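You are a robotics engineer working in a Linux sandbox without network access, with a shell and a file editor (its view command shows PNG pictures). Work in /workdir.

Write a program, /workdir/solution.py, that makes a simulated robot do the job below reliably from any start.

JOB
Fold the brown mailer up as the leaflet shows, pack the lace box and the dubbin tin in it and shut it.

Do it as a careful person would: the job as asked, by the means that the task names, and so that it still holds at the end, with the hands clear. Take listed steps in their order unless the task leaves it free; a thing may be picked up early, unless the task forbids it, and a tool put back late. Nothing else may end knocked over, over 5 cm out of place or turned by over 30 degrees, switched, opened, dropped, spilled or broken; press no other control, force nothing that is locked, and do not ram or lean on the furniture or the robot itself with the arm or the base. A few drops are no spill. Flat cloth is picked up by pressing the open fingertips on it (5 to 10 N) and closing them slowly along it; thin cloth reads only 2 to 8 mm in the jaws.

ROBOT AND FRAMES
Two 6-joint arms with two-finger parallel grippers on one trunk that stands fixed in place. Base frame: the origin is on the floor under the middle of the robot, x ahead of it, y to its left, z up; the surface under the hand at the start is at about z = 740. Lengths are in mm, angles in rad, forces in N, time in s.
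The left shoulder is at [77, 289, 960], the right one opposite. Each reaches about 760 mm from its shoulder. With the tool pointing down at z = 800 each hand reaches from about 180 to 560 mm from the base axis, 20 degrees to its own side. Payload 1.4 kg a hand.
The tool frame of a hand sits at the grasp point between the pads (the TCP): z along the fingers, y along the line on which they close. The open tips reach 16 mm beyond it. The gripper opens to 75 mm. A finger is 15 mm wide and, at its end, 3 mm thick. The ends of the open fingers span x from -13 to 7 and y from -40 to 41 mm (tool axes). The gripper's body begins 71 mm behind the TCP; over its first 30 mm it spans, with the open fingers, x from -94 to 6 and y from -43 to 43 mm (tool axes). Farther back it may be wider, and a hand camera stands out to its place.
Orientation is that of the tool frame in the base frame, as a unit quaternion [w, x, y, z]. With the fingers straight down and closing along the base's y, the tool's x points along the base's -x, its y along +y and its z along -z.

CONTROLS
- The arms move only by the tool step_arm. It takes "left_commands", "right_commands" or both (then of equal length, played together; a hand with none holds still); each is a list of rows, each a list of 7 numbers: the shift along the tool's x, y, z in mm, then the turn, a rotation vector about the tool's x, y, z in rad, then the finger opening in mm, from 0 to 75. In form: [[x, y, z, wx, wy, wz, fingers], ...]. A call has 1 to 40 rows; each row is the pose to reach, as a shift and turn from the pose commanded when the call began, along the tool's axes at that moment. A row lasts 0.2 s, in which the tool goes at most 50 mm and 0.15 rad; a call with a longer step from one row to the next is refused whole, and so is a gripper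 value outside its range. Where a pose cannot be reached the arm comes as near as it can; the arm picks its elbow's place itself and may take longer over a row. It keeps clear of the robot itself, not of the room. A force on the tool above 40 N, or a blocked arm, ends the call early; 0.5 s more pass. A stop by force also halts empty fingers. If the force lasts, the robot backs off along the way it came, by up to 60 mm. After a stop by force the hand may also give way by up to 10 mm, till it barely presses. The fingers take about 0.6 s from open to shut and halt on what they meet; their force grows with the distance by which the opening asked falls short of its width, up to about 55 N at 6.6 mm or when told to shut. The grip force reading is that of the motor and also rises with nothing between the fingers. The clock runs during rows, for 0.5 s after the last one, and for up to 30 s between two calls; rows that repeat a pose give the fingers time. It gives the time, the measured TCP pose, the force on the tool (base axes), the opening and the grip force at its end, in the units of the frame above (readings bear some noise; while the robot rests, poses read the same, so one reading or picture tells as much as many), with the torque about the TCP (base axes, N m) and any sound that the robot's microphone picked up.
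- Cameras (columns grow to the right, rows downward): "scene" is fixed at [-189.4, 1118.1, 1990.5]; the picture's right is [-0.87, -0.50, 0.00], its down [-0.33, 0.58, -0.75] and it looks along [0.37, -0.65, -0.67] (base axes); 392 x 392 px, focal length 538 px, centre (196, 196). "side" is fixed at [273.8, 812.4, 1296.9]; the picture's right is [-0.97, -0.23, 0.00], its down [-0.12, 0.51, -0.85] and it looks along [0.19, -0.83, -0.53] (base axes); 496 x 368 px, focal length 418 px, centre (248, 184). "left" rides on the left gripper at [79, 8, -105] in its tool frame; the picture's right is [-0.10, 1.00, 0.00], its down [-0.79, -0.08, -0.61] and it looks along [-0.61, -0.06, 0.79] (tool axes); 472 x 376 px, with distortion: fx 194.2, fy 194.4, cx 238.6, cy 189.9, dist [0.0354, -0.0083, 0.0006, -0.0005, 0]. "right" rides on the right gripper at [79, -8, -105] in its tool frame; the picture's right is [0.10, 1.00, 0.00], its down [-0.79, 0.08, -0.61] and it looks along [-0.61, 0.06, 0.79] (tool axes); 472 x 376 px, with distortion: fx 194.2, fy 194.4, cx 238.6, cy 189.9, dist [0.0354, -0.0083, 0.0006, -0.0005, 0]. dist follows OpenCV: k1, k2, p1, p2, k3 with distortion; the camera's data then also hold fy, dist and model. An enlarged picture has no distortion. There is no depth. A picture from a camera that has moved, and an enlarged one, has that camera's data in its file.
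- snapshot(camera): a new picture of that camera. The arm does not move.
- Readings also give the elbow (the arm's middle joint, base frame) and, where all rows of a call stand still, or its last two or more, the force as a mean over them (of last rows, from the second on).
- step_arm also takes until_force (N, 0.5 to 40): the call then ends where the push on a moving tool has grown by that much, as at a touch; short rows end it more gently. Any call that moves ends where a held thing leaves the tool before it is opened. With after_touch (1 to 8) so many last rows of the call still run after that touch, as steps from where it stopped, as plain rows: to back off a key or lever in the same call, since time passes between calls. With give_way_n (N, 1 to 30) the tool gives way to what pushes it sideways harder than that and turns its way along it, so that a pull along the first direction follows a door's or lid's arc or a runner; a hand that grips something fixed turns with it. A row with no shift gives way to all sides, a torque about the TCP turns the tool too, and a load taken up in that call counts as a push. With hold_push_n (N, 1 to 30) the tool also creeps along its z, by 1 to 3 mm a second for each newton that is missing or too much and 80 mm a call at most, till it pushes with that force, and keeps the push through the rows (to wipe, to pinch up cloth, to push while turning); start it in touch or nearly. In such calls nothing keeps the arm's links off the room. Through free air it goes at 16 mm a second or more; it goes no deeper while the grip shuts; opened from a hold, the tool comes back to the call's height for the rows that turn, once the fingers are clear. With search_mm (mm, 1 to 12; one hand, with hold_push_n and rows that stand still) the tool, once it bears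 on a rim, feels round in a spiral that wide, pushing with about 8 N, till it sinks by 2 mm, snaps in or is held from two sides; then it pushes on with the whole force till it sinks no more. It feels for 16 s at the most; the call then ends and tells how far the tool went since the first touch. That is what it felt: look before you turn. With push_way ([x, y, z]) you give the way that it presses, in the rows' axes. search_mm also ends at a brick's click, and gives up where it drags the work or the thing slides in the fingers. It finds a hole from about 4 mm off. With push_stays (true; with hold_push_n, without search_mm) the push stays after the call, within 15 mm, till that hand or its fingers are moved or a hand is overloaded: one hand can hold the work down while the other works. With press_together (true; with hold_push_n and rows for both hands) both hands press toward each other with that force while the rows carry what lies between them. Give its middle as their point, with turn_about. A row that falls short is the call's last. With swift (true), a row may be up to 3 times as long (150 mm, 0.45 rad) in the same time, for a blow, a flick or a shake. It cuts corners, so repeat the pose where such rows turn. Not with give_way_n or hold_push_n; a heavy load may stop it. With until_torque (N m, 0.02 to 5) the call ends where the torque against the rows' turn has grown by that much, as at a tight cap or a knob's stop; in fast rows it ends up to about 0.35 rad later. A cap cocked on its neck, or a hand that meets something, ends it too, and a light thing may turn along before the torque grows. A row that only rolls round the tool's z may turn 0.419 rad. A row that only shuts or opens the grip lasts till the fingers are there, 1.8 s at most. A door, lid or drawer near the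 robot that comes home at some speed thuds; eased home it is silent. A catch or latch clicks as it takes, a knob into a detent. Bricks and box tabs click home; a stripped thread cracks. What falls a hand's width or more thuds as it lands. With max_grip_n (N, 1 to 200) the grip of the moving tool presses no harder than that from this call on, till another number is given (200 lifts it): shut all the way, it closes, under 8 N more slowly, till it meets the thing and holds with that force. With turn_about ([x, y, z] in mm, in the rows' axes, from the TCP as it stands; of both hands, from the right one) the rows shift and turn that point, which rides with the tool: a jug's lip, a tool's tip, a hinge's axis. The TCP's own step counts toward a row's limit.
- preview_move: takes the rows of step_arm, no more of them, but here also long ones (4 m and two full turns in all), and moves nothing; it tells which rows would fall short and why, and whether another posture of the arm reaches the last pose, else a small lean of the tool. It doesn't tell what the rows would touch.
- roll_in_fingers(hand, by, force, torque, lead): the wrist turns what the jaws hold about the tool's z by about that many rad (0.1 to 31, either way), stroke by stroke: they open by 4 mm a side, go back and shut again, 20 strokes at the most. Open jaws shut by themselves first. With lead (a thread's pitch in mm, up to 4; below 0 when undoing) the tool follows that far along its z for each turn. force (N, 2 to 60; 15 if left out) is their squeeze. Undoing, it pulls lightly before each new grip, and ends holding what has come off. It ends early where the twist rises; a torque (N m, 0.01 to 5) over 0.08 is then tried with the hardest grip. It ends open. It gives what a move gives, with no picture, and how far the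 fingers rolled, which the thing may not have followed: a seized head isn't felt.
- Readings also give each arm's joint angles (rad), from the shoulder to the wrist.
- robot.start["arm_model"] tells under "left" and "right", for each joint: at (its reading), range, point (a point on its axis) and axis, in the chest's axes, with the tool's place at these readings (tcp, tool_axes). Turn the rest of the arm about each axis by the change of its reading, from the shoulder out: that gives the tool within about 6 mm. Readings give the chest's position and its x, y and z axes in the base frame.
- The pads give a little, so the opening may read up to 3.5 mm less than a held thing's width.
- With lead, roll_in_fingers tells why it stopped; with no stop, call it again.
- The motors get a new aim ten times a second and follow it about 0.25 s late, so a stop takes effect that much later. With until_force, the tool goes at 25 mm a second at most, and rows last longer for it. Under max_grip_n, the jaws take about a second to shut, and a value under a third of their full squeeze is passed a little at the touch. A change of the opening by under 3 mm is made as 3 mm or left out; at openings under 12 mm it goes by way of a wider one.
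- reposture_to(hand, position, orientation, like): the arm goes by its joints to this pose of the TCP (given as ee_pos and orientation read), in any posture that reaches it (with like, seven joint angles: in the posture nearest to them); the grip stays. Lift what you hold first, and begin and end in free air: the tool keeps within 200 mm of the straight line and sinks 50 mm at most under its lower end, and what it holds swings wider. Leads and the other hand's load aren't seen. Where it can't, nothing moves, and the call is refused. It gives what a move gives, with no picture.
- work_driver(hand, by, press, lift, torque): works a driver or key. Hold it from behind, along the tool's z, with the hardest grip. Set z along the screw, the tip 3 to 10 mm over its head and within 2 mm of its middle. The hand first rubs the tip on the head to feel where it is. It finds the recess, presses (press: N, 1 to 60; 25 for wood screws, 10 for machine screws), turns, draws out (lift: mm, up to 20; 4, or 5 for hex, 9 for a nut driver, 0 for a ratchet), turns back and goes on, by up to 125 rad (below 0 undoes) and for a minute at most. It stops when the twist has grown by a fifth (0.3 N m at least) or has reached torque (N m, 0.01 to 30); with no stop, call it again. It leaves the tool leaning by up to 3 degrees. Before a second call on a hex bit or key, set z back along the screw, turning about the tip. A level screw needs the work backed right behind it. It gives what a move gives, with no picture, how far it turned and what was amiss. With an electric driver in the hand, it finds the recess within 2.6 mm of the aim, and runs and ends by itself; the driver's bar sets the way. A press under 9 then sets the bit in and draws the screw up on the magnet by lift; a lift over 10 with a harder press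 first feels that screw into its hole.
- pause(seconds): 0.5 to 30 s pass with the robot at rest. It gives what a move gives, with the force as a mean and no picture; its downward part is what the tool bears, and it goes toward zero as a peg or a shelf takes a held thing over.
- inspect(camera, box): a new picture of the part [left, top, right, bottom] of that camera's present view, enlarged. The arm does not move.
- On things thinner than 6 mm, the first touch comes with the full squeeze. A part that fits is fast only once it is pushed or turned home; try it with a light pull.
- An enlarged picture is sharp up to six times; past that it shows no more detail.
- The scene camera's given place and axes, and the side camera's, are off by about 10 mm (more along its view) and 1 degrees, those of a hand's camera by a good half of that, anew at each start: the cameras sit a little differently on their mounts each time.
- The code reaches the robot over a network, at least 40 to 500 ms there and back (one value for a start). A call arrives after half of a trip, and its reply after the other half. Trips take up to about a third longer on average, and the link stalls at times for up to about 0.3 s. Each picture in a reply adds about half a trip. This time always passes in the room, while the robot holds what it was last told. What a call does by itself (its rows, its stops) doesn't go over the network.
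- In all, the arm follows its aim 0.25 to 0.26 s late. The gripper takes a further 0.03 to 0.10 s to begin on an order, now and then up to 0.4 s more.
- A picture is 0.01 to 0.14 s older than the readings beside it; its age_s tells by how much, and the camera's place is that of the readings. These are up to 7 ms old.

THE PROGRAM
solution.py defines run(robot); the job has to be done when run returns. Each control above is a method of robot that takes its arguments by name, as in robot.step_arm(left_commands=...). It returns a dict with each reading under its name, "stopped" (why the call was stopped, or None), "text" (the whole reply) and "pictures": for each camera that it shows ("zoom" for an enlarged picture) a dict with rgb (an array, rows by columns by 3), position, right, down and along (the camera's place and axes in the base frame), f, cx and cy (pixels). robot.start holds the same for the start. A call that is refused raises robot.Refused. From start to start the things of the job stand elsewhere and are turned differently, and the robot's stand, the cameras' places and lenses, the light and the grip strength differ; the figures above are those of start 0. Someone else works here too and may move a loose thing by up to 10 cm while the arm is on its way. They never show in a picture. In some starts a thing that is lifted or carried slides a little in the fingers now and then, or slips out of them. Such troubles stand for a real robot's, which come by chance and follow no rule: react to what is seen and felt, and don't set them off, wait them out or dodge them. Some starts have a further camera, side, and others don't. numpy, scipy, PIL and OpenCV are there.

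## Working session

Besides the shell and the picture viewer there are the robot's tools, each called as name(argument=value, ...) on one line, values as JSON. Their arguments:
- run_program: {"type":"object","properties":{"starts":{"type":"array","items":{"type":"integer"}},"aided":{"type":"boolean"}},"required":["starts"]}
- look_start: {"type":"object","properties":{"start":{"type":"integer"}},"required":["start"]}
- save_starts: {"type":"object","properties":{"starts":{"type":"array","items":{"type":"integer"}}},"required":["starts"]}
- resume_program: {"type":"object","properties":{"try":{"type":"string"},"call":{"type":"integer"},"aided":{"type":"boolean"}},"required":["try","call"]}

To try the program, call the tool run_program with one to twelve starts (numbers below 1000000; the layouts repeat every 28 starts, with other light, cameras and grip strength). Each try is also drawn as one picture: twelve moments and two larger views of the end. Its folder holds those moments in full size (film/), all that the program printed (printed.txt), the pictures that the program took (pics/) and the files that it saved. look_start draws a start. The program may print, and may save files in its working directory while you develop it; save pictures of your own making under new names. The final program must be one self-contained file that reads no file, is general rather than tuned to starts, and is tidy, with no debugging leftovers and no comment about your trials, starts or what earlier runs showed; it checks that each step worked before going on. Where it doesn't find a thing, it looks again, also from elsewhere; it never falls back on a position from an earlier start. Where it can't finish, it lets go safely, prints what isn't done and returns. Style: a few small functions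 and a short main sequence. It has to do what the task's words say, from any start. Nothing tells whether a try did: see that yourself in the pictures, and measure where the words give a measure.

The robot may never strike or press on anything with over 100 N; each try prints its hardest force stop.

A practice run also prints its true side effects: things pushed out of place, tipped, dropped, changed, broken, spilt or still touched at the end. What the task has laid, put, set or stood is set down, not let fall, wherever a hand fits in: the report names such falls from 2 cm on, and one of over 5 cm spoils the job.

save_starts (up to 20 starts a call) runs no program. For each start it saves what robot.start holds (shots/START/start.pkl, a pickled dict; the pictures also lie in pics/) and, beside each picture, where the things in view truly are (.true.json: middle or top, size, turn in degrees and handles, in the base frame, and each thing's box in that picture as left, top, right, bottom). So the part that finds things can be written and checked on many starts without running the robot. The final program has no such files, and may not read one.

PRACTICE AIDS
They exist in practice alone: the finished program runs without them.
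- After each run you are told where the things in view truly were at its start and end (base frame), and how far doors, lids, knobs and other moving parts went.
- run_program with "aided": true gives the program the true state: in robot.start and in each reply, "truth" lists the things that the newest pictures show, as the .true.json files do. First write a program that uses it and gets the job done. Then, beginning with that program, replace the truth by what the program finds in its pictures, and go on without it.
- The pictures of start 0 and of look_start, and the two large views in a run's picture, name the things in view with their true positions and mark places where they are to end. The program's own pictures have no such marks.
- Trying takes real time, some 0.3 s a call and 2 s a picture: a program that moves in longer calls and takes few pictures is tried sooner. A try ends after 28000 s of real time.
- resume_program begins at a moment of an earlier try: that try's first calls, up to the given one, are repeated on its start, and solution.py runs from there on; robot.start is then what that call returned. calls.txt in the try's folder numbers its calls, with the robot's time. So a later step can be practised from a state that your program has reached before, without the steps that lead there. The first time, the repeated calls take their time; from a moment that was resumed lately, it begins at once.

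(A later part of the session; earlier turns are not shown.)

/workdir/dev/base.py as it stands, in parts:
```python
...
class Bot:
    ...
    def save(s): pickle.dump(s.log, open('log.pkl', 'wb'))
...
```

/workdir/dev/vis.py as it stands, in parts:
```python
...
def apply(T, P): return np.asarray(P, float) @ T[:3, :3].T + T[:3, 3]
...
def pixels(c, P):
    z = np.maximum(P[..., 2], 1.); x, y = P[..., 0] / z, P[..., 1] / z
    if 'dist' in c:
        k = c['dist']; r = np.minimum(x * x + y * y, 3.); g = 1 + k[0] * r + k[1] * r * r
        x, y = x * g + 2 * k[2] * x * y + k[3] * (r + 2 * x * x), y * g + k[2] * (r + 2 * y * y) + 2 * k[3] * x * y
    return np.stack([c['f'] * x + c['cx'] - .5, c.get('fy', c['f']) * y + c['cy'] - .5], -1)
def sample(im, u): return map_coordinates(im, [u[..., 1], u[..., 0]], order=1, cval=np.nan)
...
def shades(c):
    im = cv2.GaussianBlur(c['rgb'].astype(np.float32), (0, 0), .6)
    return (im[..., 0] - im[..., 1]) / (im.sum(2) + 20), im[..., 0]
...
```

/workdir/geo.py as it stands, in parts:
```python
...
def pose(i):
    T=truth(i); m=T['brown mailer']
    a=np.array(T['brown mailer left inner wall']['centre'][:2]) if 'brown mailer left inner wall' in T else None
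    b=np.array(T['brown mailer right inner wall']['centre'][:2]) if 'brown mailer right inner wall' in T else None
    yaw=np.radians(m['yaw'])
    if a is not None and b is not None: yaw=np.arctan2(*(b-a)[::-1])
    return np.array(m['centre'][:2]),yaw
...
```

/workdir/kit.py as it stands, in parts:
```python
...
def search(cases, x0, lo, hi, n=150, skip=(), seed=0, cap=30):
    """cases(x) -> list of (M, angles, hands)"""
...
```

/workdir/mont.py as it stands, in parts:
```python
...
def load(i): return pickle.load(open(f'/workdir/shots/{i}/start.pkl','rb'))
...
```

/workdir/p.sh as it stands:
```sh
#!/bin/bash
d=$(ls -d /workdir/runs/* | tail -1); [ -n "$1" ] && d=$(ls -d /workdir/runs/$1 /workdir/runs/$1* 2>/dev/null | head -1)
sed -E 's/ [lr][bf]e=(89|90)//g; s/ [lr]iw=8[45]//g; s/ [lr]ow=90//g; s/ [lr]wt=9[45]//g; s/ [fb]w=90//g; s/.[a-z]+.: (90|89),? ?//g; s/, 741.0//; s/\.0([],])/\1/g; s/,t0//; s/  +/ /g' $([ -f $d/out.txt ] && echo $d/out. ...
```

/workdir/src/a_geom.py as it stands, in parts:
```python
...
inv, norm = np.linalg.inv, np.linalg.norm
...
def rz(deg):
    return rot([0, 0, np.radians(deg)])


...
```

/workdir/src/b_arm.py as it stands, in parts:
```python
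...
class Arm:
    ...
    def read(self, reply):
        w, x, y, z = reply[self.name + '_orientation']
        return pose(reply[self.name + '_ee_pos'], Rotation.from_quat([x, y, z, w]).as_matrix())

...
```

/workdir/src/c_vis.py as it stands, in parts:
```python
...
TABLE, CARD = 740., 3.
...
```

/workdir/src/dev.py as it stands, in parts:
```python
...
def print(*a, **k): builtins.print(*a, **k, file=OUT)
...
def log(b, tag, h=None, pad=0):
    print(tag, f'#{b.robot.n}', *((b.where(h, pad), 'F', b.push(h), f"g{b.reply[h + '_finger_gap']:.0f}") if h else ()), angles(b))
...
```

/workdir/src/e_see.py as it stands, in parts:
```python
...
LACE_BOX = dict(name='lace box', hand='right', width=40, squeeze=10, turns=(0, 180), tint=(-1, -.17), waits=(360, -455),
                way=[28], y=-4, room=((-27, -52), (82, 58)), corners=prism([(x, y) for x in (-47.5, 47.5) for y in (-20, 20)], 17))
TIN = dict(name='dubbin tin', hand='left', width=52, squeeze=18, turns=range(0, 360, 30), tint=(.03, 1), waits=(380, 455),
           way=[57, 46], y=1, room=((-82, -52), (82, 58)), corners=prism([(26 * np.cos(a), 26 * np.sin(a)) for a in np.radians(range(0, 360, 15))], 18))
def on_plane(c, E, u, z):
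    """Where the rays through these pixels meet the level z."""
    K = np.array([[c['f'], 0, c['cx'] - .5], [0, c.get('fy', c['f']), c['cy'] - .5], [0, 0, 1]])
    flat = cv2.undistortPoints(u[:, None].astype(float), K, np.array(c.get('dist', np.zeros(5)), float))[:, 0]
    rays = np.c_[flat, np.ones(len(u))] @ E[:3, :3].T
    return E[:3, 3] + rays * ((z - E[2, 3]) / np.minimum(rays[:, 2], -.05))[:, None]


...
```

```bash
cd /workdir; for s in 201 212 221; do echo "=== $s"; ./p.sh 087_start$s | sed -n '/== shut/,$p' | cut -c1-170; done; ./p.sh 087_start212 | grep -n -B4 -A3 STOP | cut -c1-200
```

```text
=== 201
== shut 596 1041 cpu 26
nudged #598 [101. -1.7 47.2] F [-1. -0.2 -0.4] g0 M[394, -8],-89 bw=89 l=-29 llw=85 rlw=94
lid -20 #613 [ 51.6 97. 144.5] F [-0.1 -3.3 0.8] g0 M[394, -8],-89 bw=91 l=-15 llw=85 rlw=94 tf=57
lid 0 #614 [ 51.3 66.8 152.2] F [-0.3 -3.4 0.3] g0 M[394, -8],-89 bw=91 llw=85 rlw=94 tf=57
lid 15 #615 [ 51.2 43.8 151.3] F [-0.1 -2.6 -0.5] g0 M[394, -8],-89 bw=91 l=14 llw=85 rlw=94 tf=57
lid 30 #616 [ 50.4 22.4 143.4] F [ 0.3 -3.9 -0.2] g0 M[394, -8],-89 l=28 llw=85 rlw=94 tf=57
lid 45 #617 [ 50.1 5.1 131.9] F [-0.7 -4.1 -0.9] g0 M[380, -9],-96 l=30 llw=84 rlw=94 tf=57
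lid 60 #618 [ 49.5 -13.8 113.8] F [ 0.5 -2.7 -1.3] g0 M[359, -6],-107 l=28 llw=85 rlw=94 tf=57
let go #619 [130.8 20.8 157.4] F [ 0.8 1.1 -0.5] g0 M[359, -6],-107 bw=91 l=4 llw=85 rlw=94 tf=57
half 7 [ -3.3 -34.2 0. 0. 0. -18.3] #621 M[359, -6],-107 bw=91 l=4 llw=85 rlw=94 tf=57
 survey [340.9 -7.9] -106.7 [('lid', 7), ('tuck', 56)] 0.03 #625 M[359, -6],-107 llw=85 rlw=94
 survey [339. -5.8] -106.6 [('lid', 8), ('tuck', 58)] 0.04 #628 M[359, -6],-107 llw=85 rlw=94
wings squared #630 M[359, -6],-107 llw=90 rlw=94
 survey [339.7 -6.1] -106.7 [('lid', 4)] 0.04 #633 M[359, -6],-107 llw=90 rlw=94
nudged #635 [101. -0.4 44. ] F [-0.8 -1.4 0.5] g0 M[358, -7],-106 bw=91 l=1 llw=90 rlw=94
lid -20 #650 [ 51.4 94.9 145. ] F [-0. -1.7 1.1] g0 M[358, -7],-106 bw=91 l=1 llw=90 rlw=94 tf=57
lid 0 #651 [ 52. 65.1 151.6] F [ 0.6 -1.3 0.6] g0 M[358, -7],-106 bw=91 l=2 llw=90 rlw=94 tf=57
lid 15 #652 [ 50.6 42.6 151.4] F [ 0.3 -2.3 -0. ] g0 M[358, -7],-106 bw=91 l=15 llw=90 rlw=94 tf=57
lid 30 #653 [ 50.1 22.1 144.3] F [ 0.6 -3.1 -0.1] g0 M[358, -7, 742],-106 l=28 llw=90 rlw=94 tf=57
lid 45 #654 [ 49.4 4.2 132.3] F [-0.8 -2.9 -1.4] g0 M[358, -7, 742],-107 l=41 llw=90 rlw=94 tf=57
lid 60 #655 [ 48.6 -11.8 116.3] F [-0.2 -1.4 -2.7] g0 M[358, -7, 742],-107 l=54 llw=90 rlw=94 tf=57
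let go #656 [130.4 24.1 156.4] F [ 0.2 -0.9 0.8] g0 M[358, -7],-107 bw=91 l=24 llw=90 rlw=94 tf=57
half 27 [-1.4 0.4 0. 0. 0. -0.1] #658 M[358, -7],-107 bw=91 l=24 llw=90 rlw=94 tf=57
lead lag[0. 0. 0.] #660 [-32. -8.8 152. ] F [ 1.2 -0.4 -1. ] g75 M[358, -7],-107 bw=91 l=34 llw=90 rlw=94 tf=70
lead lag[0. 0. 0.] #661 [-32.1 -24. 123.2] F [ 0.2 0.1 -1.5] g75 M[358, -7],-107 bw=91 l=46 llw=90 rlw=94 tf=75
lead lag[ 9.6 6.3 -0. ] #664 [-31.1 -20.3 113. ] F [-4.5 2.6 -1.6] g69 M[358, -7],-107 bw=91 l=46 llw=90 rlw=94 tf=88
lead lag[10.8 5.9 1.6] #666 [-32.6 -16.6 109.9] F [-3.1 2.5 -2.2] g56 M[358, -7],-107 bw=91 l=48 llw=90 rlw=94 tf=102
lead lag[10.8 5.9 1.6] #667 [-34.6 -15. 109.2] F [ 1.5 2. -2.5] g47 M[358, -7],-107 bw=91 l=49 llw=90 rlw=94 tf=111
lead lag[ 3.4 -2.6 1.1] #670 [-33.4 -17.3 107.6] F [-0. 3.9 -2.9] g42 M[358, -7],-107 bw=91 l=51 llw=90 rlw=94 tf=115
lead lag[ 3.4 -2.6 1.1] #671 [-32.8 -21.4 99.9] F [ 0.9 2.3 -3.3] g42 M[358, -7],-107 bw=91 l=56 llw=90 rlw=94 tf=115
lead lag[-0.5 -1.9 -3.4] #674 [-31.2 -23.3 87.3] F [ 0.1 1.6 -4.1] g45 M[358, -7],-107 bw=91 l=61 llw=90 rlw=94 tf=117
STOP 675 stopped in row 3 (right hand): the held thing left the tool; the commanded pose is now the measured one
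turned #676 [-29.4 -13.8 86.4] F [-0.3 -0.1 -0.8] g45 M[358, -8],-107 bw=91 l=72 llw=90 rlw=94 tf=102
press 85 0 #678 [-25.4 -19.9 75.7] F [ 0.7 -1.5 -1.9] g70 M[358, -8],-107 bw=91 l=81 llw=90 rlw=94 tf=97
press 90 3 #679 [-21.5 -23.5 66.9] F [ 1.9 -1.6 -2.9] g70 M[358, -8],-107 fw=89 l=88 llw=90 rlw=94 tf=92
press 90 12 #680 [-17.4 -27.6 61.6] F [ 1.1 -0.1 -9.7] g70 M[358, -8],-107 fw=89 l=91 llw=90 rlw=94 tf=88
off #681 [-17.5 -61. 144.1] F [ 0.1 -0.1 0.6] g70 M[358, -8],-107 bw=91 fw=89 l=91 llw=90 rlw=94 tf=88
 survey [339.5 -8. ] -106.6 [('lid', 112), ('tuck', 64)] 0.04 #687 M[358, -8],-107 llw=90 rlw=94
END 687 1169 lac[351, -32, 751],73 inM[25. 0.3 8. ] dub[374, 39, 752],43,t0 inM[-49.6 1.6 9. ]
=== 212
== shut 578 1002 cpu 23
nudged #580 [101. -1.5 46.6] F [-0.7 0.7 -0.5] g0 M[372, -25],-90 bw=89 l=-31 llw=88 rlw=92
lid -20 #595 [ 50.2 96.1 143.8] F [ 0.1 -3.1 0.5] g0 M[372, -25],-90 bw=91 l=-15 llw=88 rlw=92 tf=58
lid 0 #596 [ 49.6 66.5 151.8] F [-1.2 -1.7 -0.9] g0 M[372, -25],-90 bw=91 llw=88 rlw=92 tf=58
lid 15 #597 [ 50. 43.6 150.7] F [-0.5 -1.1 -0.3] g0 M[372, -25],-90 bw=91 l=14 llw=88 rlw=92 tf=58
lid 30 #598 [ 49.3 22.7 143.2] F [-0.4 -2.8 0.1] g0 M[372, -25],-90 l=28 llw=88 rlw=92 tf=58
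lid 45 #599 [ 50.3 3.3 131.1] F [-0.8 -2.4 -0.5] g0 M[372, -25],-90 l=42 llw=89 rlw=92 tf=58
lid 60 #600 [ 49.2 -12.7 114.4] F [-1.1 -1.9 -2.2] g0 M[372, -25],-90 l=57 llw=89 rlw=92 tf=58
let go #601 [129.8 22.1 157.1] F [ 0.2 0.3 -0. ] g0 M[372, -25],-90 bw=91 l=25 llw=89 rlw=92 tf=58
half 27 [-0. -0.5 0. 0. 0. 0.1] #603 M[372, -25],-90 bw=91 l=25 llw=89 rlw=92 tf=58
lead lag[0. 0. 0.] #605 [-35.3 -8.9 151.6] F [ 1.1 -0.9 -1.1] g75 M[372, -25],-90 bw=91 l=34 llw=89 rlw=92 tf=70
lead lag[0. 0. 0.] #606 [-36.5 -23.3 124.2] F [ 2.6 -1. -2.1] g75 M[372, -25],-90 bw=91 l=47 llw=89 rlw=92 tf=73
lead lag[8.8 4.9 1.2] #609 [-32.8 -19.6 114.1] F [-2.5 2.6 -0.6] g69 M[372, -25],-90 bw=91 l=47 llw=89 rlw=92 tf=88
lead lag[13.3 8.9 3.7] #612 [-34.4 -13.6 113.2] F [-2.6 3.1 -1.6] g57 M[372, -25],-90 l=46 llw=89 rlw=92 tf=105
lead lag[13.3 8.9 3.7] #613 [-36.8 -10.3 111.5] F [-0.4 1.8 -2.3] g44 M[372, -25],-90 l=46 llw=89 rlw=92 tf=120
lead lag[0. 0. 0.] #614 [-37.7 -12. 110.7] F [ 2.2 -0.1 -1.2] g40 M[372, -25],-90 bw=91 l=46 llw=89 rlw=92 tf=124
lead lag[-3.5 -2.9 -3.6] #617 [-36.9 -17.5 100.8] F [ 1.6 -1.1 -2.9] g42 M[371, -25],-90 bw=91 l=51 llw=89 rlw=92 tf=124
lead lag[-6.6 -7. -6.9] #620 [-36.3 -23.7 87.7] F [ 2.9 -0.9 -1.9] g43 M[371, -25],-90 bw=91 l=61 llw=89 rlw=92 tf=121
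turned #621 [-34.6 -12.3 89.8] F [ 1.9 -1.7 -3.2] g46 M[371, -25],-90 bw=91 l=70 llw=89 rlw=92 tf=103
press 85 0 #623 [-28.2 -14.4 78.8] F [ 1.3 -1.9 -1.3] g70 M[371, -25],-90 bw=91 l=79 llw=89 rlw=92 tf=99
press 90 3 #624 [-22.2 -19.3 69. ] F [ 1.3 -1.5 -2.6] g70 M[371, -25],-90 bw=91 fw=89 l=86 llw=89 rlw=92 tf=93
press 90 12 #625 [-19.3 -24.6 62.4] F [ 0.9 -2.2 -6.4] g70 M[371, -25],-90 bw=91 fw=89 l=91 llw=89 rlw=92 tf=88
off #626 [-18.5 -60. 144.1] F [-0.9 -0.1 0.6] g70 M[371, -25],-90 bw=91 fw=89 l=91 llw=89 rlw=92 tf=88
 survey [377.3 -8. ] -88.7 [('lid', 88), ('tuck', 87)] 0.03 #630 M[371, -25],-90 llw=89 rlw=92
END 630 1076 lac[368, -51, 751],-91 inM[26. -3. 8.] dub[372, 27, 752],-178,t0 inM[-52. 1. 9.]
=== 221
== shut 567 1118 cpu 24
nudged #569 [101. -0.3 45.9] F [-0.6 0. 0.1] g0 M[382, 0],-90 bw=89 l=-31 llw=93 rlw=93
lid -20 #584 [ 49.9 96.6 144.9] F [-0.4 -3.7 0.1] g0 M[382, 0],-90 bw=91 l=-15 llw=93 rlw=93 tf=58
lid 0 #585 [ 50.4 66.2 151.3] F [ 0.5 -3.3 0.4] g0 M[382, 0],-90 bw=91 llw=93 rlw=93 tf=58
lid 15 #586 [ 50.7 42.8 150.7] F [ 0.1 -2.5 0.9] g0 M[382, 0],-90 bw=91 l=15 llw=93 rlw=93 tf=58
lid 30 #587 [ 49.8 20.1 143.6] F [ 0.4 -2.7 -0.8] g0 M[382, 0],-90 l=29 llw=93 rlw=93 tf=58
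lid 45 #588 [ 49.4 2.4 130.7] F [-0.7 -2.8 0.1] g0 M[382, 0],-90 l=42 llw=93 rlw=93 tf=58
lid 60 #589 [ 49.1 -14.6 113.6] F [-0.3 -2.5 -0.8] g0 M[382, 0],-90 l=56 llw=93 rlw=93 tf=58
let go #590 [130.2 21.3 156.4] F [-0.4 -0.4 0.9] g0 M[382, 0],-90 bw=91 l=26 llw=93 rlw=93 tf=58
half 28 [ 0.3 -0.3 0. 0. 0. -0.1] #592 M[382, 0],-90 bw=91 l=26 llw=93 rlw=93 tf=58
lead lag[4.1 0.7 1. ] #596 [-33.7 -7.7 153. ] F [-1.2 1.3 0.1] g75 M[382, 0],-90 bw=91 l=33 llw=93 rlw=93 tf=68
lead lag[4.1 0.7 1. ] #597 [-36.5 -22.1 124.6] F [ 0.8 -0.4 -0.7] g75 M[382, 0],-90 bw=91 l=46 llw=93 rlw=93 tf=75
lead lag[ 7.1 1.1 -0.6] #599 [-34. -20. 114.] F [-2.4 2.5 -2.2] g69 M[382, 0],-90 bw=91 l=46 llw=93 rlw=93 tf=87
lead lag[12.3 1.9 1.7] #602 [-33.2 -15.1 112.6] F [-2. 3.7 -1.6] g57 M[382, 0],-90 l=47 llw=93 rlw=93 tf=101
lead lag[12.3 1.9 1.7] #603 [-35. -13. 109.5] F [ 1.9 1.2 -2.2] g44 M[382, 0],-90 l=50 llw=93 rlw=93 tf=114
lead lag[0. 0. 0.] #604 [-34.4 -16.6 107.7] F [ 2. 0.8 -2.4] g42 M[382, 0],-90 l=50 llw=93 rlw=93 tf=115
lead lag[0. 0. 0.] #605 [-34.8 -21.6 99.2] F [ 1.8 -0.1 -2. ] g42 M[382, 0],-90 bw=91 l=57 llw=93 rlw=93 tf=115
lead lag[0. 0. 0.] #606 [-34. -26.6 89. ] F [ 0.7 1.5 -2.8] g45 M[382, 0],-90 bw=91 l=62 llw=93 rlw=93 tf=112
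turned #607 [-32.6 -15.1 88.2] F [ 0.1 -1.7 -3.2] g44 M[382, 0],-90 bw=91 l=72 llw=93 rlw=93 tf=102
press 85 0 #609 [-27.1 -17.5 77.5] F [ 1.8 -1.3 -1.7] g71 M[382, 0],-90 bw=91 l=80 llw=93 rlw=93 tf=98
press 90 3 #610 [-21. -22.6 68. ] F [ 0.4 -0.2 -3.3] g71 M[382, 0],-90 bw=91 fw=89 l=87 llw=93 rlw=93 tf=93
press 90 12 #611 [-17.6 -27.9 61.8] F [ 2. 0.2 -11.4] g71 M[382, 0],-90 fw=89 l=91 llw=93 rlw=93 tf=88
off #612 [-18.7 -61.3 144.7] F [-0.2 -0.5 1.3] g70 M[382, 0],-90 bw=91 fw=89 l=91 llw=93 rlw=93 tf=88
 survey [377.6 -1.2] -91.1 [('lid', 88), ('tuck', 86)] 0.04 #616 M[382, 0],-90 llw=93 rlw=93
END 616 1199 lac[384, -24, 751],89 inM[24. 2. 8.] dub[383, 52, 752],-97,t0 inM[-52. 1. 9.]
35-under #195 [114.5 -0.3 17.1] F [ 0.2 1.1 -0.3] g0 M[347, -55],1 bw=48 fw=19 l=1 tf=14
36-overfold 7 #205 [12.5 -0. 18.3] F [-12.1 -1.2 -16.7] g0 M[347, -55],1 bw=159 fw=19 l=-63 lbe=-72 rbe=-72 tf=9
37- survey [354.5 -38.1] 2.2 [('back', 92), ('lid', -37), ('front', 18)] 0.01 #211 M[347, -55],1 fw=19 l=-34 lbe=-40 rbe=-40 tf=9
38-held #221 [26.4 -9.5 2.8] F [ -0.6 1.1 -19. ] g0 M[347, -55],1 fw=19 l=-34 lbe=-40 rbe=-40
39:STOP 223 stopped in row 6 (right hand): the force on the tool passed its limit at 40 N (the readings are from after the stop); the commanded pose is now the measured one
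40-overfold 5 #232 [ 14. -26. 20.3] F [-7.5 0.7 -9.7] g0 M[347, -55],1 fw=158 l=-34 lbe=-40 lfe=-68 rbe=-40 rfe=-68
41- seen #237 [354. -40.2] 2.2 {'f': 93, 'b': 91, 'l': -37} | true M[347, -55],1 fw=94 l=-34 lbe=-40 lfe=-38 rbe=-40 rfe=-38 tf=9
42-== turn_ears_in 237 417 cpu 13
--
117-jaw 71 43 lag[-1.4 0.8 0.7] #412 [ 70.9 -10.1 41.5] F [ 0.4 0.2 -2.1] g34 M[369, -23],-90 bw=88 fw=89 liw=40 low=88 lwt=98
118-jaw 73 34 lag[-1.4 0.8 0.7] #413 [ 71.4 -10.2 34. ] F [-0.9 -0. -2.3] g30 M[369, -23],-90 bw=88 fw=89 liw=47 low=89 lwt=98
119-jaw 72 26 lag[ 7.9 -5.5 -2. ] #416 [69.2 -6.1 26.3] F [ 2.4 -2.3 -0.8] g33 M[369, -23],-90 bw=88 fw=89 liw=52 low=89 lwt=98
120-jaw 70 19 lag[ 7.9 -5.5 -2. ] #417 [ 69.4 -10.8 19.7] F [ 0.4 0.6 -1.9] g36 M[369, -23],-90 bw=88 fw=89 liw=55 low=89 lwt=98
121:STOP 418 stopped in row 2 (right hand): the force on the tool passed its limit at 40 N (the readings are from after the stop); the commanded pose is now the measured one
122-pinched #420 [ 96.9 -11.4 18.4] F [-0.6 0.5 8.3] g8 M[369, -22, 742],-90 bw=87 fw=87 liw=110 lwt=70
123-grip 200 22 #421 [95.9 -9.6 19.3] F [ -1. 1.9 -25.7] g8 M[369, -22],-90 bw=87 fw=87 liw=110 lwt=70
124-grip 26 22 #422 [95.1 -9.7 18.9] F [ -0.2 0.7 -24.4] g9 M[369, -22],-90 bw=87 fw=87 liw=107 lwt=73
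```

```bash
cd /workdir; ./p.sh 087_start201 | sed -n '/== crease_lid/,/== shut/p' | cut -c1-190; for s in 170 171 172 173 174 175 201 212 221; do ./p.sh 087_start$s | grep -E "^(pinched .*l[lr]*w|wing off)" | grep -E "lw=" | cut -c1-150 | sed "s/^/$s /"; done
```

```text
== crease_lid 457 817 cpu 22
lead lag[-2. -6.3 3.8] #471 [122.5 106.4 108.2] F [-2.9 -3.4 1.4] g56 M[394, -6],-90 fw=89 llw=33
lead lag[-2.8 -6.6 6.6] #473 [110. 92.3 114.2] F [-1.6 -1.4 1.2] g56 M[394, -6],-90 fw=89 llw=54
lead lag[-1.2 -5.3 5. ] #475 [ 91.9 82. 118.6] F [-1. 1.4 -0.3] g56 M[394, -6],-90 fw=89 l=-25 llw=86
lead lag[-0.3 -3.9 1.9] #477 [ 76.7 80.3 117. ] F [-1.2 0.6 -1.1] g56 M[394, -6],-90 fw=89 l=-32 llw=106
lead lag[-1.5 -4.3 4. ] #479 [ 69.8 74.5 116.3] F [-0.9 -2.1 1. ] g40 M[394, -6],-90 fw=89 l=-27 llw=117
lead lag[-1.5 -4.3 4. ] #480 [ 55.2 76.2 116.4] F [-2.7 -2.9 0.6] g34 M[394, -6],-90 fw=89 l=-25 llw=138 tf=14
pinched #481 [ 55.7 83.7 112.5] F [-0.3 -2. -0.5] g15 M[394, -6],-90 bw=91 l=-27 llw=160 tf=14
wing off #483 [188.5 77. 128.9] F [ 0.3 -0.7 0.7] g48 M[394, -6],-90 bw=91 llw=90
 survey [375.1 -8.4] -89.9 [('lid', -26), ('tuck', -2)] 0.02 #487 M[394, -6],-90 llw=90 rlw=1
 shows left wing [-1977 -1403]
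lead lag[-1.6 9.2 7.1] #502 [120.6 105.7 110.5] F [-2.1 -2.6 1.5] g56 M[394, -5],-89 bw=91 rlw=32
lead lag[-6.3 7. 7.2] #505 [108.7 92.9 116.8] F [-2.1 -3.8 1. ] g56 M[394, -5],-89 bw=91 rlw=54
lead lag[-0.9 5.8 3.9] #508 [ 93.5 81.9 117.2] F [-1.7 1.4 0.4] g56 M[394, -5],-89 bw=91 l=-24 rlw=83
lead lag[1.2 5. 2.5] #510 [ 77.6 79.1 115.8] F [-2.1 3.4 -0. ] g56 M[394, -5],-89 l=-31 rlw=105
lead lag[1.2 5. 2.5] #511 [ 69.7 74.7 117.6] F [-2.3 -2. -0.2] g40 M[394, -5],-89 l=-29 rlw=116
lead lag[1.2 5. 2.5] #512 [ 53.6 75.2 116.8] F [-1.6 1.1 -0.2] g34 M[394, -5],-89 l=-28 rlw=138 tf=14
pinched #513 [ 55.5 82.3 112.9] F [-0.1 1.2 1.3] g13 M[394, -5],-89 bw=91 l=-26 rlw=162 tf=13
wing off #515 [190.5 77.7 128.6] F [-1.5 -2.4 1. ] g48 M[394, -5],-89 bw=91 rlw=94
 survey [375.3 -5.5] -88.9 [('lid', -26), ('tuck', 6)] 0.02 #519 M[394, -5],-89 llw=90 rlw=94
 shows right wing [-3316 -2590]
gripped #532 [ 64. 114.7 188.6] F [-1.2 2.4 0.6] g2 M[394, -5],-89 l=-26 rlw=94 tf=20
folded #533 [ 62.5 103.3 167.5] F [-2.2 3. -5.6] g2 M[394, -5],-89 bw=87 l=-31 rlw=94 tf=103
tuck off #536 [142. 77.3 220.3] F [ 0.3 -0.3 1. ] g40 M[394, -5],-89 bw=89 rlw=94
 survey [375. -6.2] -88.9 [('lid', -27), ('tuck', 62)] 0.01 #540 M[394, -5],-89 llw=90 rlw=94
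 shows tuck [-4347 -4148 -3354]
== pack_lace_box 540 959 cpu 24
pick [ 360. -457.] (array([ 358.3, -457. ]), 179) lac[378, -452, 748],-1 inM[446.7 -23.8 5. ] dub[401, 456, 749],179,t0 inM[-460.8 15. 6. ] #544 M[394, -5],-89,t0 bw=89 l=-27 llw=90 rlw=94 t
lead lag[0. 0. 0.] #545 [449.3 -25.3 27.5] F [ 0.8 -0.4 -0.5] g75 M[394, -5],-89 bw=89 l=-27 llw=90 rlw=94 tf=58
lead lag[0. 0. 0.] #546 [449.5 -24.9 1.9] F [ 0.2 0.4 -0.8] g75 M[394, -5],-89 bw=89 l=-27 llw=90 rlw=94 tf=58
seat -0.3640528765315878 False lac[376, -221, 831],91,t1 inM[215.7 -21.8 88. ] dub[401, 456, 749],179 inM[-460.8 15. 6. ] #550 [215.2 -20.6 83.4] F [-0.3 0.3 1.6] g39 M[394, -5],-89,t0 llw=9
 seen #552 [378.5 -6.2] -89.0 {} | true M[394, -5],-89 bw=89 l=-27 rlw=94
lead lag[ 1.1 1.4 -0.7] #554 [ 29.4 -14.8 69. ] F [-1.1 1.3 -0.4] g39 M[394, -5],-89 bw=89 l=-27 rlw=94
lead lag[ 0.4 1.6 -0.4] #557 [29. -4.9 30.9] F [-0.1 0. 0.6] g39 M[394, -5],-89 bw=89 l=-27 rlw=94
lead lag[ 0.2 0.9 -1.3] #559 [29.1 -4.9 11.2] F [-1.2 1.2 -0.6] g39 M[394, -5],-89 bw=89 l=-27
 seen #564 [377.3 -7.4] -89.0 {} | true M[394, -5],-89 bw=89 l=-28 llw=85 rlw=94 tf=58
inside (array([24.5, 2.3, 0. ]), 179) lac[396, -29, 751],91 inM[24. 1.6 8. ] dub[401, 456, 749],179,t0 inM[-460.8 15. 6. ] #564 M[394, -5],-89,t0 bw=89 l=-28 llw=85 rlw=94 tf=58
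 survey [375.9 -7.5] -89.5 [] 0.02 #568 M[394, -5],-89 llw=85 rlw=94
== pack_tin 568 1000 cpu 25
pick [383.3 457.8] (array([379.9, 455.4]), 0) lac[396, -29, 751],91 inM[24. 1.6 8. ] dub[401, 456, 749],179,t0 inM[-460.8 15. 6. ] #572 M[394, -5],-89,t0 bw=89 l=-28 llw=85 rlw=94 tf=58
lead lag[0. 0. 0.] #573 [463.1 8.1 27. ] F [-0.3 0.3 -0.7] g75 M[394, -5],-89 bw=89 l=-28 llw=85 rlw=94 tf=58
lead lag[0. 0. 0.] #574 [462.7 8.7 2.1] F [-0.9 -0.2 -1.1] g75 M[394, -5],-89 bw=89 l=-28 llw=85 rlw=94 tf=58
seat -0.8582280599436558 False lac[396, -29, 751],91 inM[24. 1.6 8. ] dub[369, 209, 827],60,t1 inM[-214.4 -21.3 84. ] #578 [214.6 -20.4 83.2] F [0.4 0.2 1.2] g50 M[394, -5],-89,t0 llw=85 rlw
 seen #580 [379. -7.4] -89.0 {} | true M[394, -5],-89 bw=89 l=-28 llw=85 rlw=94 tf=58
lead lag[ 0.9 -1.2 -0.3] #582 [ 59.4 -13.8 69.6] F [-1.3 0.9 0.6] g50 M[394, -5],-89 bw=89 l=-28 llw=85 rlw=94
lead lag[ 0.9 -1.2 -0.3] #583 [58. -0.6 31.9] F [-1.1 2.1 1. ] g50 M[394, -5],-89 bw=89 l=-28 llw=85 rlw=94
lead lag[ 0.2 0.4 -1.4] #585 [59.2 -0.1 10. ] F [0.1 1.2 0.3] g50 M[394, -5],-89 bw=89 l=-29 llw=85 rlw=94
lead lag[-0.8 -0.9 -1.1] #587 [47. 1. 10.6] F [-0.8 -0. 0.4] g50 M[394, -5],-89 bw=89 l=-29 llw=85
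 seen #592 [377.2 -5.9] -89.0 {} | true M[394, -5],-89 bw=89 l=-29 llw=85 rlw=94 tf=57
inside (array([-48. , 6.3, 0. ]), 89) lac[396, -30, 751],91 inM[25. 1.6 8. ] dub[395, 44, 752],61,t0 inM[-49. 1.9 9. ] #592 M[394, -5],-89,t0 bw=89 l=-29 llw=85 rlw=94 tf=57
 survey [375.2 -5.8] -88.6 [] 0.05 #596 M[394, -5],-89 llw=85 rlw=94
== shut 596 1041 cpu 26
170 pinched #365 [ 97. -11.9 17. ] F [-1. 0.8 7.6] g8 M[382, 0, 742],-91 bw=86 fw=88 lbe=85 lfe=86 riw=108 rlw=1 rwt=73
170 pinched #476 [ 56. 81.3 114.6] F [-0.1 1.1 -0.6] g14 M[382, 1],-91 bw=91 fw=89 l=-26 llw=162 tf=10
170 wing off #478 [190.1 77.8 127.5] F [-0.5 -1.6 0.5] g48 M[382, 1],-91 bw=91 fw=89 llw=94
170 pinched #505 [ 55.8 80.4 112.9] F [-0.9 1.8 0.2] g15 M[382, 2],-90 l=-26 rlw=160 tf=10
170 wing off #507 [190.5 75.9 129.5] F [-0.1 -0.9 1.4] g48 M[382, 2],-90 rlw=93
171 pinched #340 [ 94.1 -10.3 21. ] F [ 0.1 -0.9 2.3] g8 M[376, 8],-90 bw=87 fw=87 lbe=85 lfe=87 riw=110 rlw=1 rwt=70
171 pinched #456 [ 55.3 82.4 114.1] F [ 0.2 -0.8 0.2] g15 M[377, 8],-91 fw=89 l=-27 llw=160 tf=14
171 wing off #458 [188.9 77.7 128. ] F [-0.8 -2. -0.1] g48 M[377, 8],-91 fw=89 llw=93
171 pinched #485 [ 55.3 81.1 113.3] F [0.3 0.6 0.6] g15 M[377, 9],-91 bw=91 l=-27 rlw=161 tf=14
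171 wing off #487 [188.8 77.2 128.9] F [-0.4 -2.3 0.2] g48 M[377, 9],-91 bw=91 rlw=94
172 pinched #341 [ 96.1 -10.1 18.4] F [ 0.5 -1. 7.2] g8 M[372, -4],-88 bw=87 fw=87 lbe=85 lfe=87 riw=109 rlw=1 rwt=71
172 pinched #446 [ 55. 81. 113.9] F [-0.4 1.8 -0.9] g15 M[373, -1],-89 bw=91 fw=89 l=-26 llw=161 tf=14
172 wing off #448 [189.6 77.7 129.8] F [-1. -1.5 -0.1] g48 M[373, -1],-89 bw=91 fw=89 llw=93
172 pinched #479 [ 54.7 82. 112.5] F [ 0.5 -1.9 1.1] g13 M[373, 0],-89 l=-26 rlw=163 tf=14
172 wing off #481 [189.5 77.5 128.2] F [-0.9 -1.1 -1. ] g49 M[373, 0],-89 rlw=94
173 pinched #374 [94.4 -8.4 20.7] F [-0.1 -2.8 4. ] g8 M[392, -4],-89 bw=86 fw=88 lbe=86 lfe=88 riw=107 rlw=1 rwt=73
173 pinched #483 [ 54.3 79.9 112.9] F [0.2 2. 0.7] g14 M[390, -2],-89 bw=91 fw=89 l=-25 llw=162 tf=10
173 wing off #485 [187.9 76.3 128.8] F [ 0.8 -0.2 -0.9] g48 M[390, -2],-89 bw=91 fw=89 llw=94
173 pinched #514 [ 55.1 80. 114.7] F [-0.6 1.5 -0.4] g15 M[390, -1],-89 bw=91 l=-25 rlw=160 tf=10
173 wing off #516 [187.2 76.2 129.2] F [0.3 0.7 0.5] g48 M[390, -1],-89 bw=91 rlw=93
174 pinched #362 [ 94.9 -11.8 18.4] F [-0. -0.2 7.1] g8 M[369, -13, 742],-89 bw=86 fw=87 lbe=84 lfe=88 riw=109 rlw=1 rwt=71
174 pinched #473 [ 56. 79.9 115. ] F [ 0.4 1.2 -0.1] g15 M[369, -8],-89 fw=89 l=-25 llw=160 tf=11
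174 wing off #475 [189.3 77.3 130.2] F [-0.2 -1.1 0.8] g48 M[369, -8],-89 fw=89 llw=93
174 pinched #504 [ 54. 80.8 114.5] F [0.1 1.2 0.5] g15 M[370, -7],-88 bw=91 l=-27 rlw=161 tf=10
174 wing off #506 [190.2 77.6 128.6] F [0.5 0.2 0.9] g48 M[370, -7],-88 bw=91 rlw=94
175 pinched #343 [95.8 -9.9 19.3] F [ 0.1 -0.5 6.4] g8 M[367, 17, 742],-89 bw=88 fw=88 lbe=85 lfe=87 riw=106 rlw=1 rwt=75
175 pinched #454 [ 55.3 81.5 114.5] F [-0.8 0.8 -0.9] g15 M[369, 12],-90 fw=89 l=-26 llw=160 tf=10
175 wing off #456 [189.1 78.6 128.6] F [-0.1 -2.7 -0.2] g48 M[369, 12],-90 fw=89 llw=93
175 pinched #484 [ 54.7 80.9 115.6] F [0.1 1.5 0.2] g14 M[369, 12],-90 bw=91 l=-26 rlw=161 tf=9
175 wing off #486 [189.6 77.7 129.5] F [-0.9 -2. 0.6] g48 M[369, 12],-90 bw=91 rlw=93
201 pinched #360 [ 94.8 -10.8 18.9] F [-0.3 0.2 3.9] g8 M[394, -5],-89 bw=86 fw=91 lbe=85 lfe=87 riw=110 rlw=1 rwt=70
201 pinched #481 [ 55.7 83.7 112.5] F [-0.3 -2. -0.5] g15 M[394, -6],-90 bw=91 l=-27 llw=160 tf=14
201 wing off #483 [188.5 77. 128.9] F [ 0.3 -0.7 0.7] g48 M[394, -6],-90 bw=91 llw=90
201 pinched #513 [ 55.5 82.3 112.9] F [-0.1 1.2 1.3] g13 M[394, -5],-89 bw=91 l=-26 rlw=162 tf=13
201 wing off #515 [190.5 77.7 128.6] F [-1.5 -2.4 1. ] g48 M[394, -5],-89 bw=91 rlw=94
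212 pinched #355 [ 96.6 -10.8 17.9] F [-1.3 0.3 8. ] g8 M[369, -23, 742],-90 bw=88 fw=89 lbe=86 lfe=86 riw=105 rlw=1 rwt=76
212 pinched #465 [ 55. 81.1 113.7] F [ 0.3 1.8 -0.2] g14 M[370, -21],-91 fw=89 l=-26 llw=161 tf=9
212 wing off #467 [188.8 78.4 128.6] F [-0.2 -0.8 0.4] g48 M[370, -21],-91 fw=89 llw=93
212 pinched #493 [ 55.4 80.2 113.9] F [-1. 1.6 -0.4] g15 M[371, -21],-91 l=-26 rlw=160 tf=9
212 wing off #495 [188.9 77.1 127.9] F [ 0.4 -0. 0.9] g48 M[371, -21],-91 rlw=93
221 pinched #347 [ 96.3 -11.4 18.5] F [-0.3 -0.3 8.2] g8 M[380, 3, 742],-90 bw=86 fw=87 lbe=86 lfe=87 riw=110 rlw=1 rwt=70
221 pinched #454 [ 54.4 82.8 114.9] F [-1. -2. -0.2] g14 M[381, 3],-91 fw=89 l=-26 llw=163 tf=9
221 wing off #456 [189.9 79. 128.1] F [-1. -1.8 -0. ] g48 M[381, 3],-91 fw=89 llw=94
221 pinched #481 [ 54.4 81.6 115.1] F [ 0.4 -0.9 -0.1] g15 M[382, 4],-90 bw=91 l=-25 rlw=160 tf=8
221 wing off #483 [188.7 75.2 128.3] F [-0.3 1.2 0.5] g48 M[382, 3],-90 rlw=93
```

```bash
cd /workdir; ls runs/086_start201 runs/086_start201/film; ls runs/086_start201/pics | tail -40; sed -n 520,600p runs/086_start201/calls.txt | cut -c1-150; cat jumps.py | head -20
```

```text
runs/086_start201:
calls.txt
film.png
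printed.txt
solution.py
520 924.0 s step_arm
521 926.2 s step_arm
522 927.9 s step_arm
523 929.9 s step_arm
524 933.9 s step_arm
525 937.9 s step_arm
526 938.0 s snapshot
527 938.2 s snapshot
528 940.3 s step_arm
529 940.4 s snapshot
530 942.3 s step_arm
531 942.4 s snapshot
532 944.3 s step_arm
533 945.7 s step_arm
534 950.3 s step_arm
535 951.3 s step_arm
536 955.9 s step_arm
537 956.0 s snapshot
538 958.3 s step_arm
539 958.4 s snapshot
540 959.8 s step_arm
541 960.6 s step_arm
542 962.4 s step_arm
543 963.9 s step_arm
544 965.1 s step_arm
545 966.3 s step_arm
546 968.1 s step_arm
547 970.5 s step_arm
548 974.5 s step_arm
549 974.6 s snapshot
550 976.8 s step_arm
551 978.0 s step_arm
552 978.9 s reposture_to
553 979.7 s reposture_to
554 979.8 s snapshot
555 979.9 s snapshot
556 982.1 s step_arm
557 982.2 s snapshot
558 985.1 s step_arm
559 985.2 s snapshot
560 990.1 s step_arm
561 990.2 s snapshot
562 994.4 s step_arm
563 994.5 s snapshot
564 997.9 s step_arm
565 998.0 s snapshot
566 999.9 s step_arm
567 1001.3 s step_arm
568 1002.9 s step_arm
569 1004.5 s step_arm
570 1005.8 s step_arm
571 1005.9 s snapshot
572 1011.0 s step_arm
573 1011.1 s snapshot
574 1015.4 s step_arm
575 1015.5 s snapshot
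576 1017.2 s step_arm
577 1017.3 s snapshot
578 1019.2 s step_arm
579 1020.1 s step_arm
580 1021.5 s step_arm
581 1022.7 s step_arm
582 1023.5 s step_arm
583 1024.3 s reposture_to
584 1024.4 s snapshot
585 1026.3 s step_arm
586 1027.1 s step_arm
587 1027.9 s step_arm
588 1029.1 s step_arm
589 1030.7 s step_arm
590 1032.4 s step_arm
591 1033.7 s step_arm
592 1033.8 s snapshot
593 1034.8 s step_arm
594 1034.9 s snapshot
595 1036.8 s step_arm
596 1038.4 s step_arm
597 1039.6 s step_arm
598 1040.9 s step_arm
599 1041.0 s snapshot
600 1042.9 s step_arm
"""moves of things while no fingertip is near (dev): python3 jumps.py 064"""
import pickle,glob,sys,numpy as np
for f in sorted(glob.glob(f'/workdir/runs/{sys.argv[1]}*/log.pkl')):
    d=pickle.load(open(f,'rb')); last={}; out=[]
    for e in d['log']:
        r=e['r']
        for t in r.get('truth') or []:
            n=t['name']
            if n not in ('brown mailer','lace box','dubbin tin'): continue
            c=np.array(t['centre'])
            if n in last and np.linalg.norm(c-last[n][0])>12:
                dist=min(np.linalg.norm(np.array(r[h+'_ee_pos'])-c) for h in ('left','right'))
                if dist>75 and (n!='brown mailer' or True): out.append(f"#{last[n][1]}-{e['n']} {n[:5]} {(c-last[n][0]).round()} d{dist:.0f}")
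            last[n]=c,e['n']
    print(f.split('/')[3], '; '.join(out))ls: cannot access 'runs/086_start201/film': No such file or directory
ls: cannot access 'runs/086_start201/pics': No such file or directory
```

View /workdir/runs/086_start201/film.png

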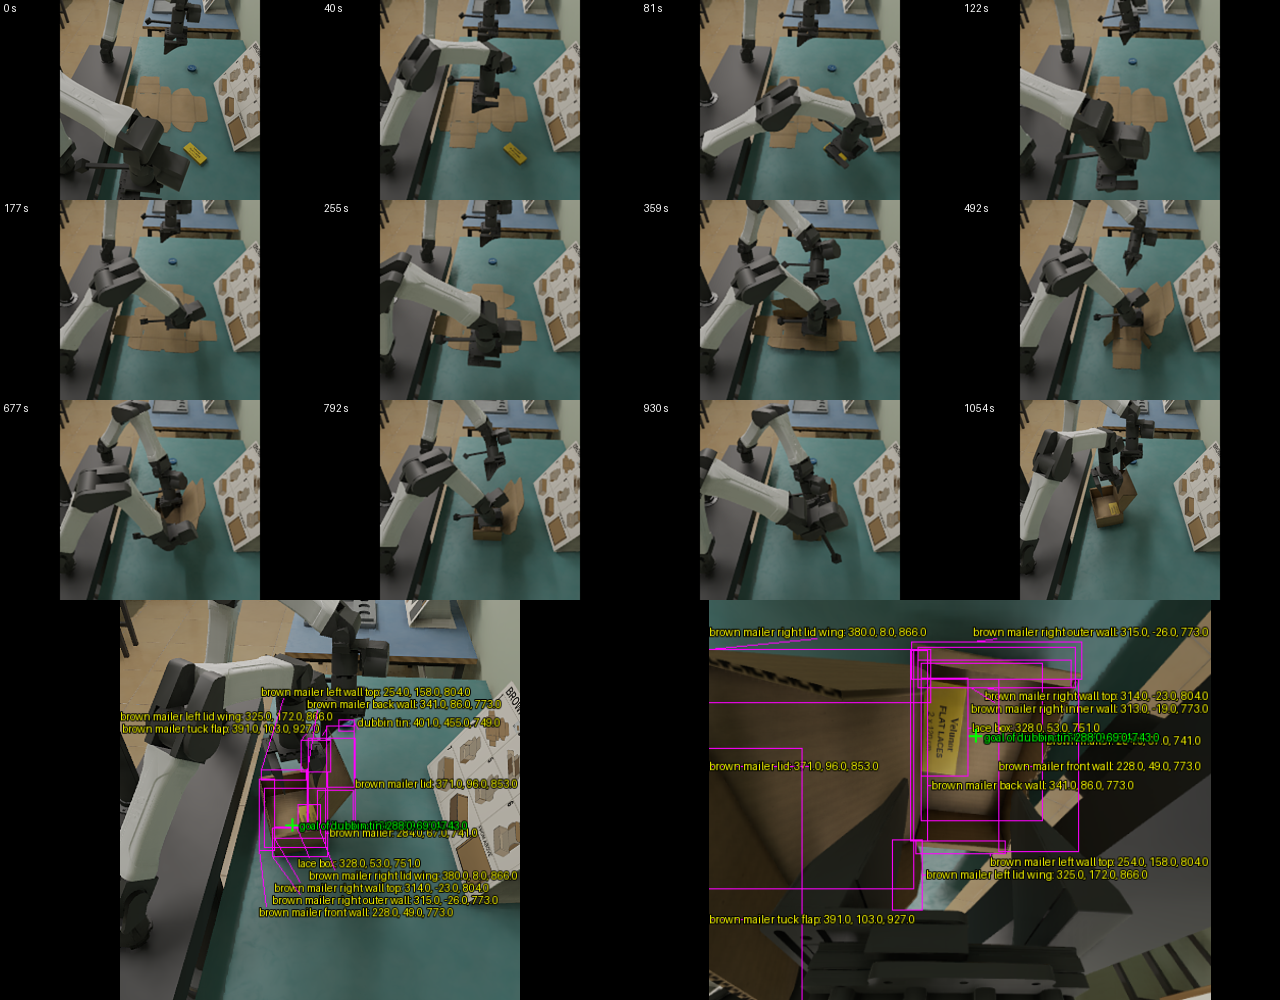

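```bash
cd /workdir; sed -n 600,700p runs/086_start201/calls.txt | awk '{printf "%s:%s:%s ", $1, $2, substr($4,1,4)}'; echo; cat runs/086_start201/printed.txt; df -h /workdir | tail -1; du -sh runs
```

```text
600:1042.9:step 601:1043.9:step 602:1044.7:step 603:1045.9:step 604:1047.5:step 605:1049.1:step 606:1050.5:step 607:1051.5:step 608:1052.9:step 609:1054.3:step 
Stopped: the lace box could not be picked up. Not done: packing the lace box, packing the dubbin tin, shutting the lid.
/dev/vda        252G  3.7G   78G   5% /
2.3G	runs
```

```bash
cd /workdir; cat kit.py; cat > t10.py <<'E'
exec(open('kit.py').read())
import glob, pickle, re
from PIL import Image
def fit_item2(c, E, item, blob, z):
    def outline(x):
        u = pixels(c, apply(inv(E) @ pose((*x[:2], z), rz(x[2])), item['corners']))
        return u[cv2.convexHull(u.astype(np.float32), returnPoints=False)[:, 0]]
    def misses(x):
        a = outline(x); d = np.roll(a, -1, 0) - a
        out = np.c_[d[:, 1], -d[:, 0]] / (norm(d, axis=1)[:, None] + 1e-9)
        return np.r_[((edge[:, None] - a) * out).sum(2).max(1) + .5, (x - first) / 30]
    hue, _, blue = (sample(m, blob + 4 * (blob - blob.mean(0)) / (norm(blob - blob.mean(0), axis=1)[:, None] + 1e-9)) for m in shades(c))
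    edge = blob[(hue < -.06) | (blue < -.06) & (blue > -.17)]
    (x, y), sides, turn = cv2.minAreaRect(on_plane(c, E, blob, z + 9)[:, :2].astype(np.float32))
    first = np.array([x, y, turn + 90 * (sides[0] < sides[1])])
    fit = least_squares(misses, first, loss='cauchy', max_nfev=30)
    share = cv2.contourArea(cv2.convexHull(blob.astype(np.float32))) / (cv2.contourArea(outline(fit.x).astype(np.float32)) + 1)
    return len(blob), round(len(edge)/len(blob),2), round(np.median(abs(fit.fun)),2), round(share,2), np.percentile(blue,[10,50,90]).round(3)
ims=[]
for d in sorted(glob.glob('runs/087_start*')):
    L = pickle.load(open(d+'/log.pkl','rb'))['log']
    ns = [int(re.search(r'#(\d+)', l)[1]) for l in open(d+'/out.txt') if l.startswith('inside')]
    for n in ns:
        e=[e for e in L if e['n']==n][0]; c=dict(e['pic']); c['rgb']=c['rgb'].astype(np.float32); E=e['eye']
        item = LACE_BOX if c['hand']=='right' else TIN
        blue = shades(c)[2]
        mask = cv2.medianBlur(np.uint8((blue > item['tint'][0]) & (blue < item['tint'][1])), 3)
        blobs = cv2.findContours(cv2.morphologyEx(mask, cv2.MORPH_CLOSE, np.ones((5, 5))), cv2.RETR_EXTERNAL, cv2.CHAIN_APPROX_NONE)[0]
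        print(d[-3:], item['name'], [fit_item2(c,E,item,b[:,0]*1.,TABLE+CARD) for b in sorted(blobs,key=len)[-2:] if len(b)>30], np.percentile(blue[mask>0],[10,50,90]).round(3))
        if item is LACE_BOX: ims.append(e['pic']['rgb'])
ims+= [ims[0]*0]*(9-len(ims))
Image.fromarray(np.vstack([np.hstack(ims[i:i+3]) for i in (0,3,6)])).save('v/in.png')
E
python3 t10.py
```

```text
import glob, pickle
for f in sorted(glob.glob('/workdir/src/[a-w]_*.py')): exec(compile(open(f).read(), f, 'exec'))
exec(open('/workdir/clear.py').read())
np.set_printoptions(precision=1, suppress=True, linewidth=200)
def Q(h, T): return solve_joints(SIDE[h], T @ inv(TIP))
def test(tag, M, angles, pic=False, lim=25, **hands):
    qs, gaps, mg = {}, {}, []
    for h in SIDE:
        p, a, gap, *c = hands.get(h, ((300, -50, 150), (10,), 0))
        qs[h], m = Q(h, M @ hand(h, p, *a) @ pose(-np.array(c[0] if c else (0, 0, 0)))); gaps[h] = gap
        if h in hands: mg.append(f'{h[0]}{m:.2f}' + ('' if m > .1 else str(qs[h])))
    d = clearances(qs, gaps, M, angles)
    print(tag, *mg, ' '.join(f'{k}={v:.0f}' for k, v in sorted(d.items(), key=lambda kv: kv[1])[:6] if v < lim))
    if pic: draw(qs, gaps, M, angles)
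def worst(M, angles, hands, skip=()):
    qs, gaps, m = {}, {}, 99
    for h in SIDE:
        p, a, gap, *c = hands.get(h, ((300, -50, 150), (10,), 0))
        qs[h], mg = Q(h, M @ hand(h, p, *a) @ pose(-np.array(c[0] if c else (0, 0, 0)))); gaps[h] = gap
        if h in hands: m = min(m, mg * 100)
    d = clearances(qs, gaps, M, angles); d['reach'] = m
    for k in d:
        if 'finger-table' in k: d[k] *= 2
    return min((v, k) for k, v in d.items() if not any(s in k for s in skip))
def search(cases, x0, lo, hi, n=150, skip=(), seed=0, cap=30):
    """cases(x) -> list of (M, angles, hands)"""
    rng = np.random.default_rng(seed); lo, hi = np.array(lo, float), np.array(hi, float)
    def f(x, bar=-1e9):
        w = (99, '')
        for c in cases(x):
            w = min(w, worst(*c, skip))
            if w[0] <= bar: break
        return w
    x = np.array(x0, float); b = f(x)
    for i in range(n):
        if b[0] >= cap: break
        y = np.clip(x + (hi - lo) * rng.normal(size=len(x)) * rng.choice([.05, .15, .4]) * (rng.random(len(x)) < .6), lo, hi); v = f(y, b[0])
        if v[0] > b[0]: x, b = y, v
    print(np.round(x), f'{b[0]:.0f}', b[1]); return x
170 lace box [(34, 0.91, np.float64(0.62), 0.01, array([-0.2, -0.2, -0.1])), (207, 1.0, np.float64(0.3), 0.98, array([-0.1, -0.1, -0.1]))] [-0.3 -0.3 -0.2]
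170 dubbin tin [(119, 0.81, np.float64(0.72), 0.87, array([-0.2, -0.1, -0.1]))] [0.1 0.1 0.1]
171 lace box [(213, 1.0, np.float64(0.32), 1.0, array([-0.1, -0.1, -0.1])), (440, 0.63, np.float64(4.38), 1.41, array([-0.2, -0.2, -0.1]))] [-0.3 -0.2 -0.2]
171 dubbin tin [(122, 0.88, np.float64(0.66), 0.87, array([-0.2, -0.1, -0.1]))] [0.  0.1 0.1]
172 lace box [(177, 0.75, np.float64(1.68), 0.18, array([-0.2, -0.2, -0.1])), (220, 1.0, np.float64(0.33), 0.99, array([-0.1, -0.1, -0.1]))] [-0.3 -0.3 -0.2]
172 dubbin tin [(121, 0.8, np.float64(0.65), 0.86, array([-0.2, -0.1, -0.1]))] [0.  0.1 0.1]
173 lace box [(217, 0.84, np.float64(3.13), 0.59, array([-0.2, -0.1, -0.1])), (307, 0.61, np.float64(4.43), 0.46, array([-0.2, -0.2, -0.1]))] [-0.3 -0.2 -0.2]
173 dubbin tin [(117, 0.79, np.float64(0.75), 0.86, array([-0.2, -0.1, -0.1]))] [0.  0.1 0.1]
174 lace box [(194, 0.5, np.float64(1.15), 0.08, array([-0.2, -0.2, -0.1])), (218, 1.0, np.float64(0.36), 1.01, array([-0.1, -0.1, -0.1]))] [-0.3 -0.3 -0.2]
174 dubbin tin [(121, 0.8, np.float64(0.74), 0.85, array([-0.2, -0.1, -0.1]))] [0.  0.1 0.1]
201 lace box [(61, 0.61, np.float64(0.75), 0.02, array([-0.2, -0.2, -0.1])), (223, 1.0, np.float64(0.41), 0.99, array([-0.1, -0.1, -0.1]))] [-0.3 -0.3 -0.2]
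201 dubbin tin [(115, 0.78, np.float64(0.68), 0.85, array([-0.3, -0.1, -0.1]))] [0.  0.1 0.1]
212 lace box [(210, 0.69, np.float64(3.09), 0.26, array([-0.2, -0.2, -0.1])), (211, 1.0, np.float64(0.33), 1.01, array([-0.1, -0.1, -0.1]))] [-0.3 -0.3 -0.2]
212 dubbin tin [(116, 0.83, np.float64(0.72), 0.88, array([-0.2, -0.1, -0.1]))] [0.  0.1 0.1]
221 lace box [(198, 1.0, np.float64(0.33), 0.97, array([-0.1, -0.1, -0.1]))] [-0.3 -0.3 -0.2]
221 dubbin tin [(120, 0.82, np.float64(0.72), 0.87, array([-0.2, -0.1, -0.1]))] [0.  0.1 0.1]
```

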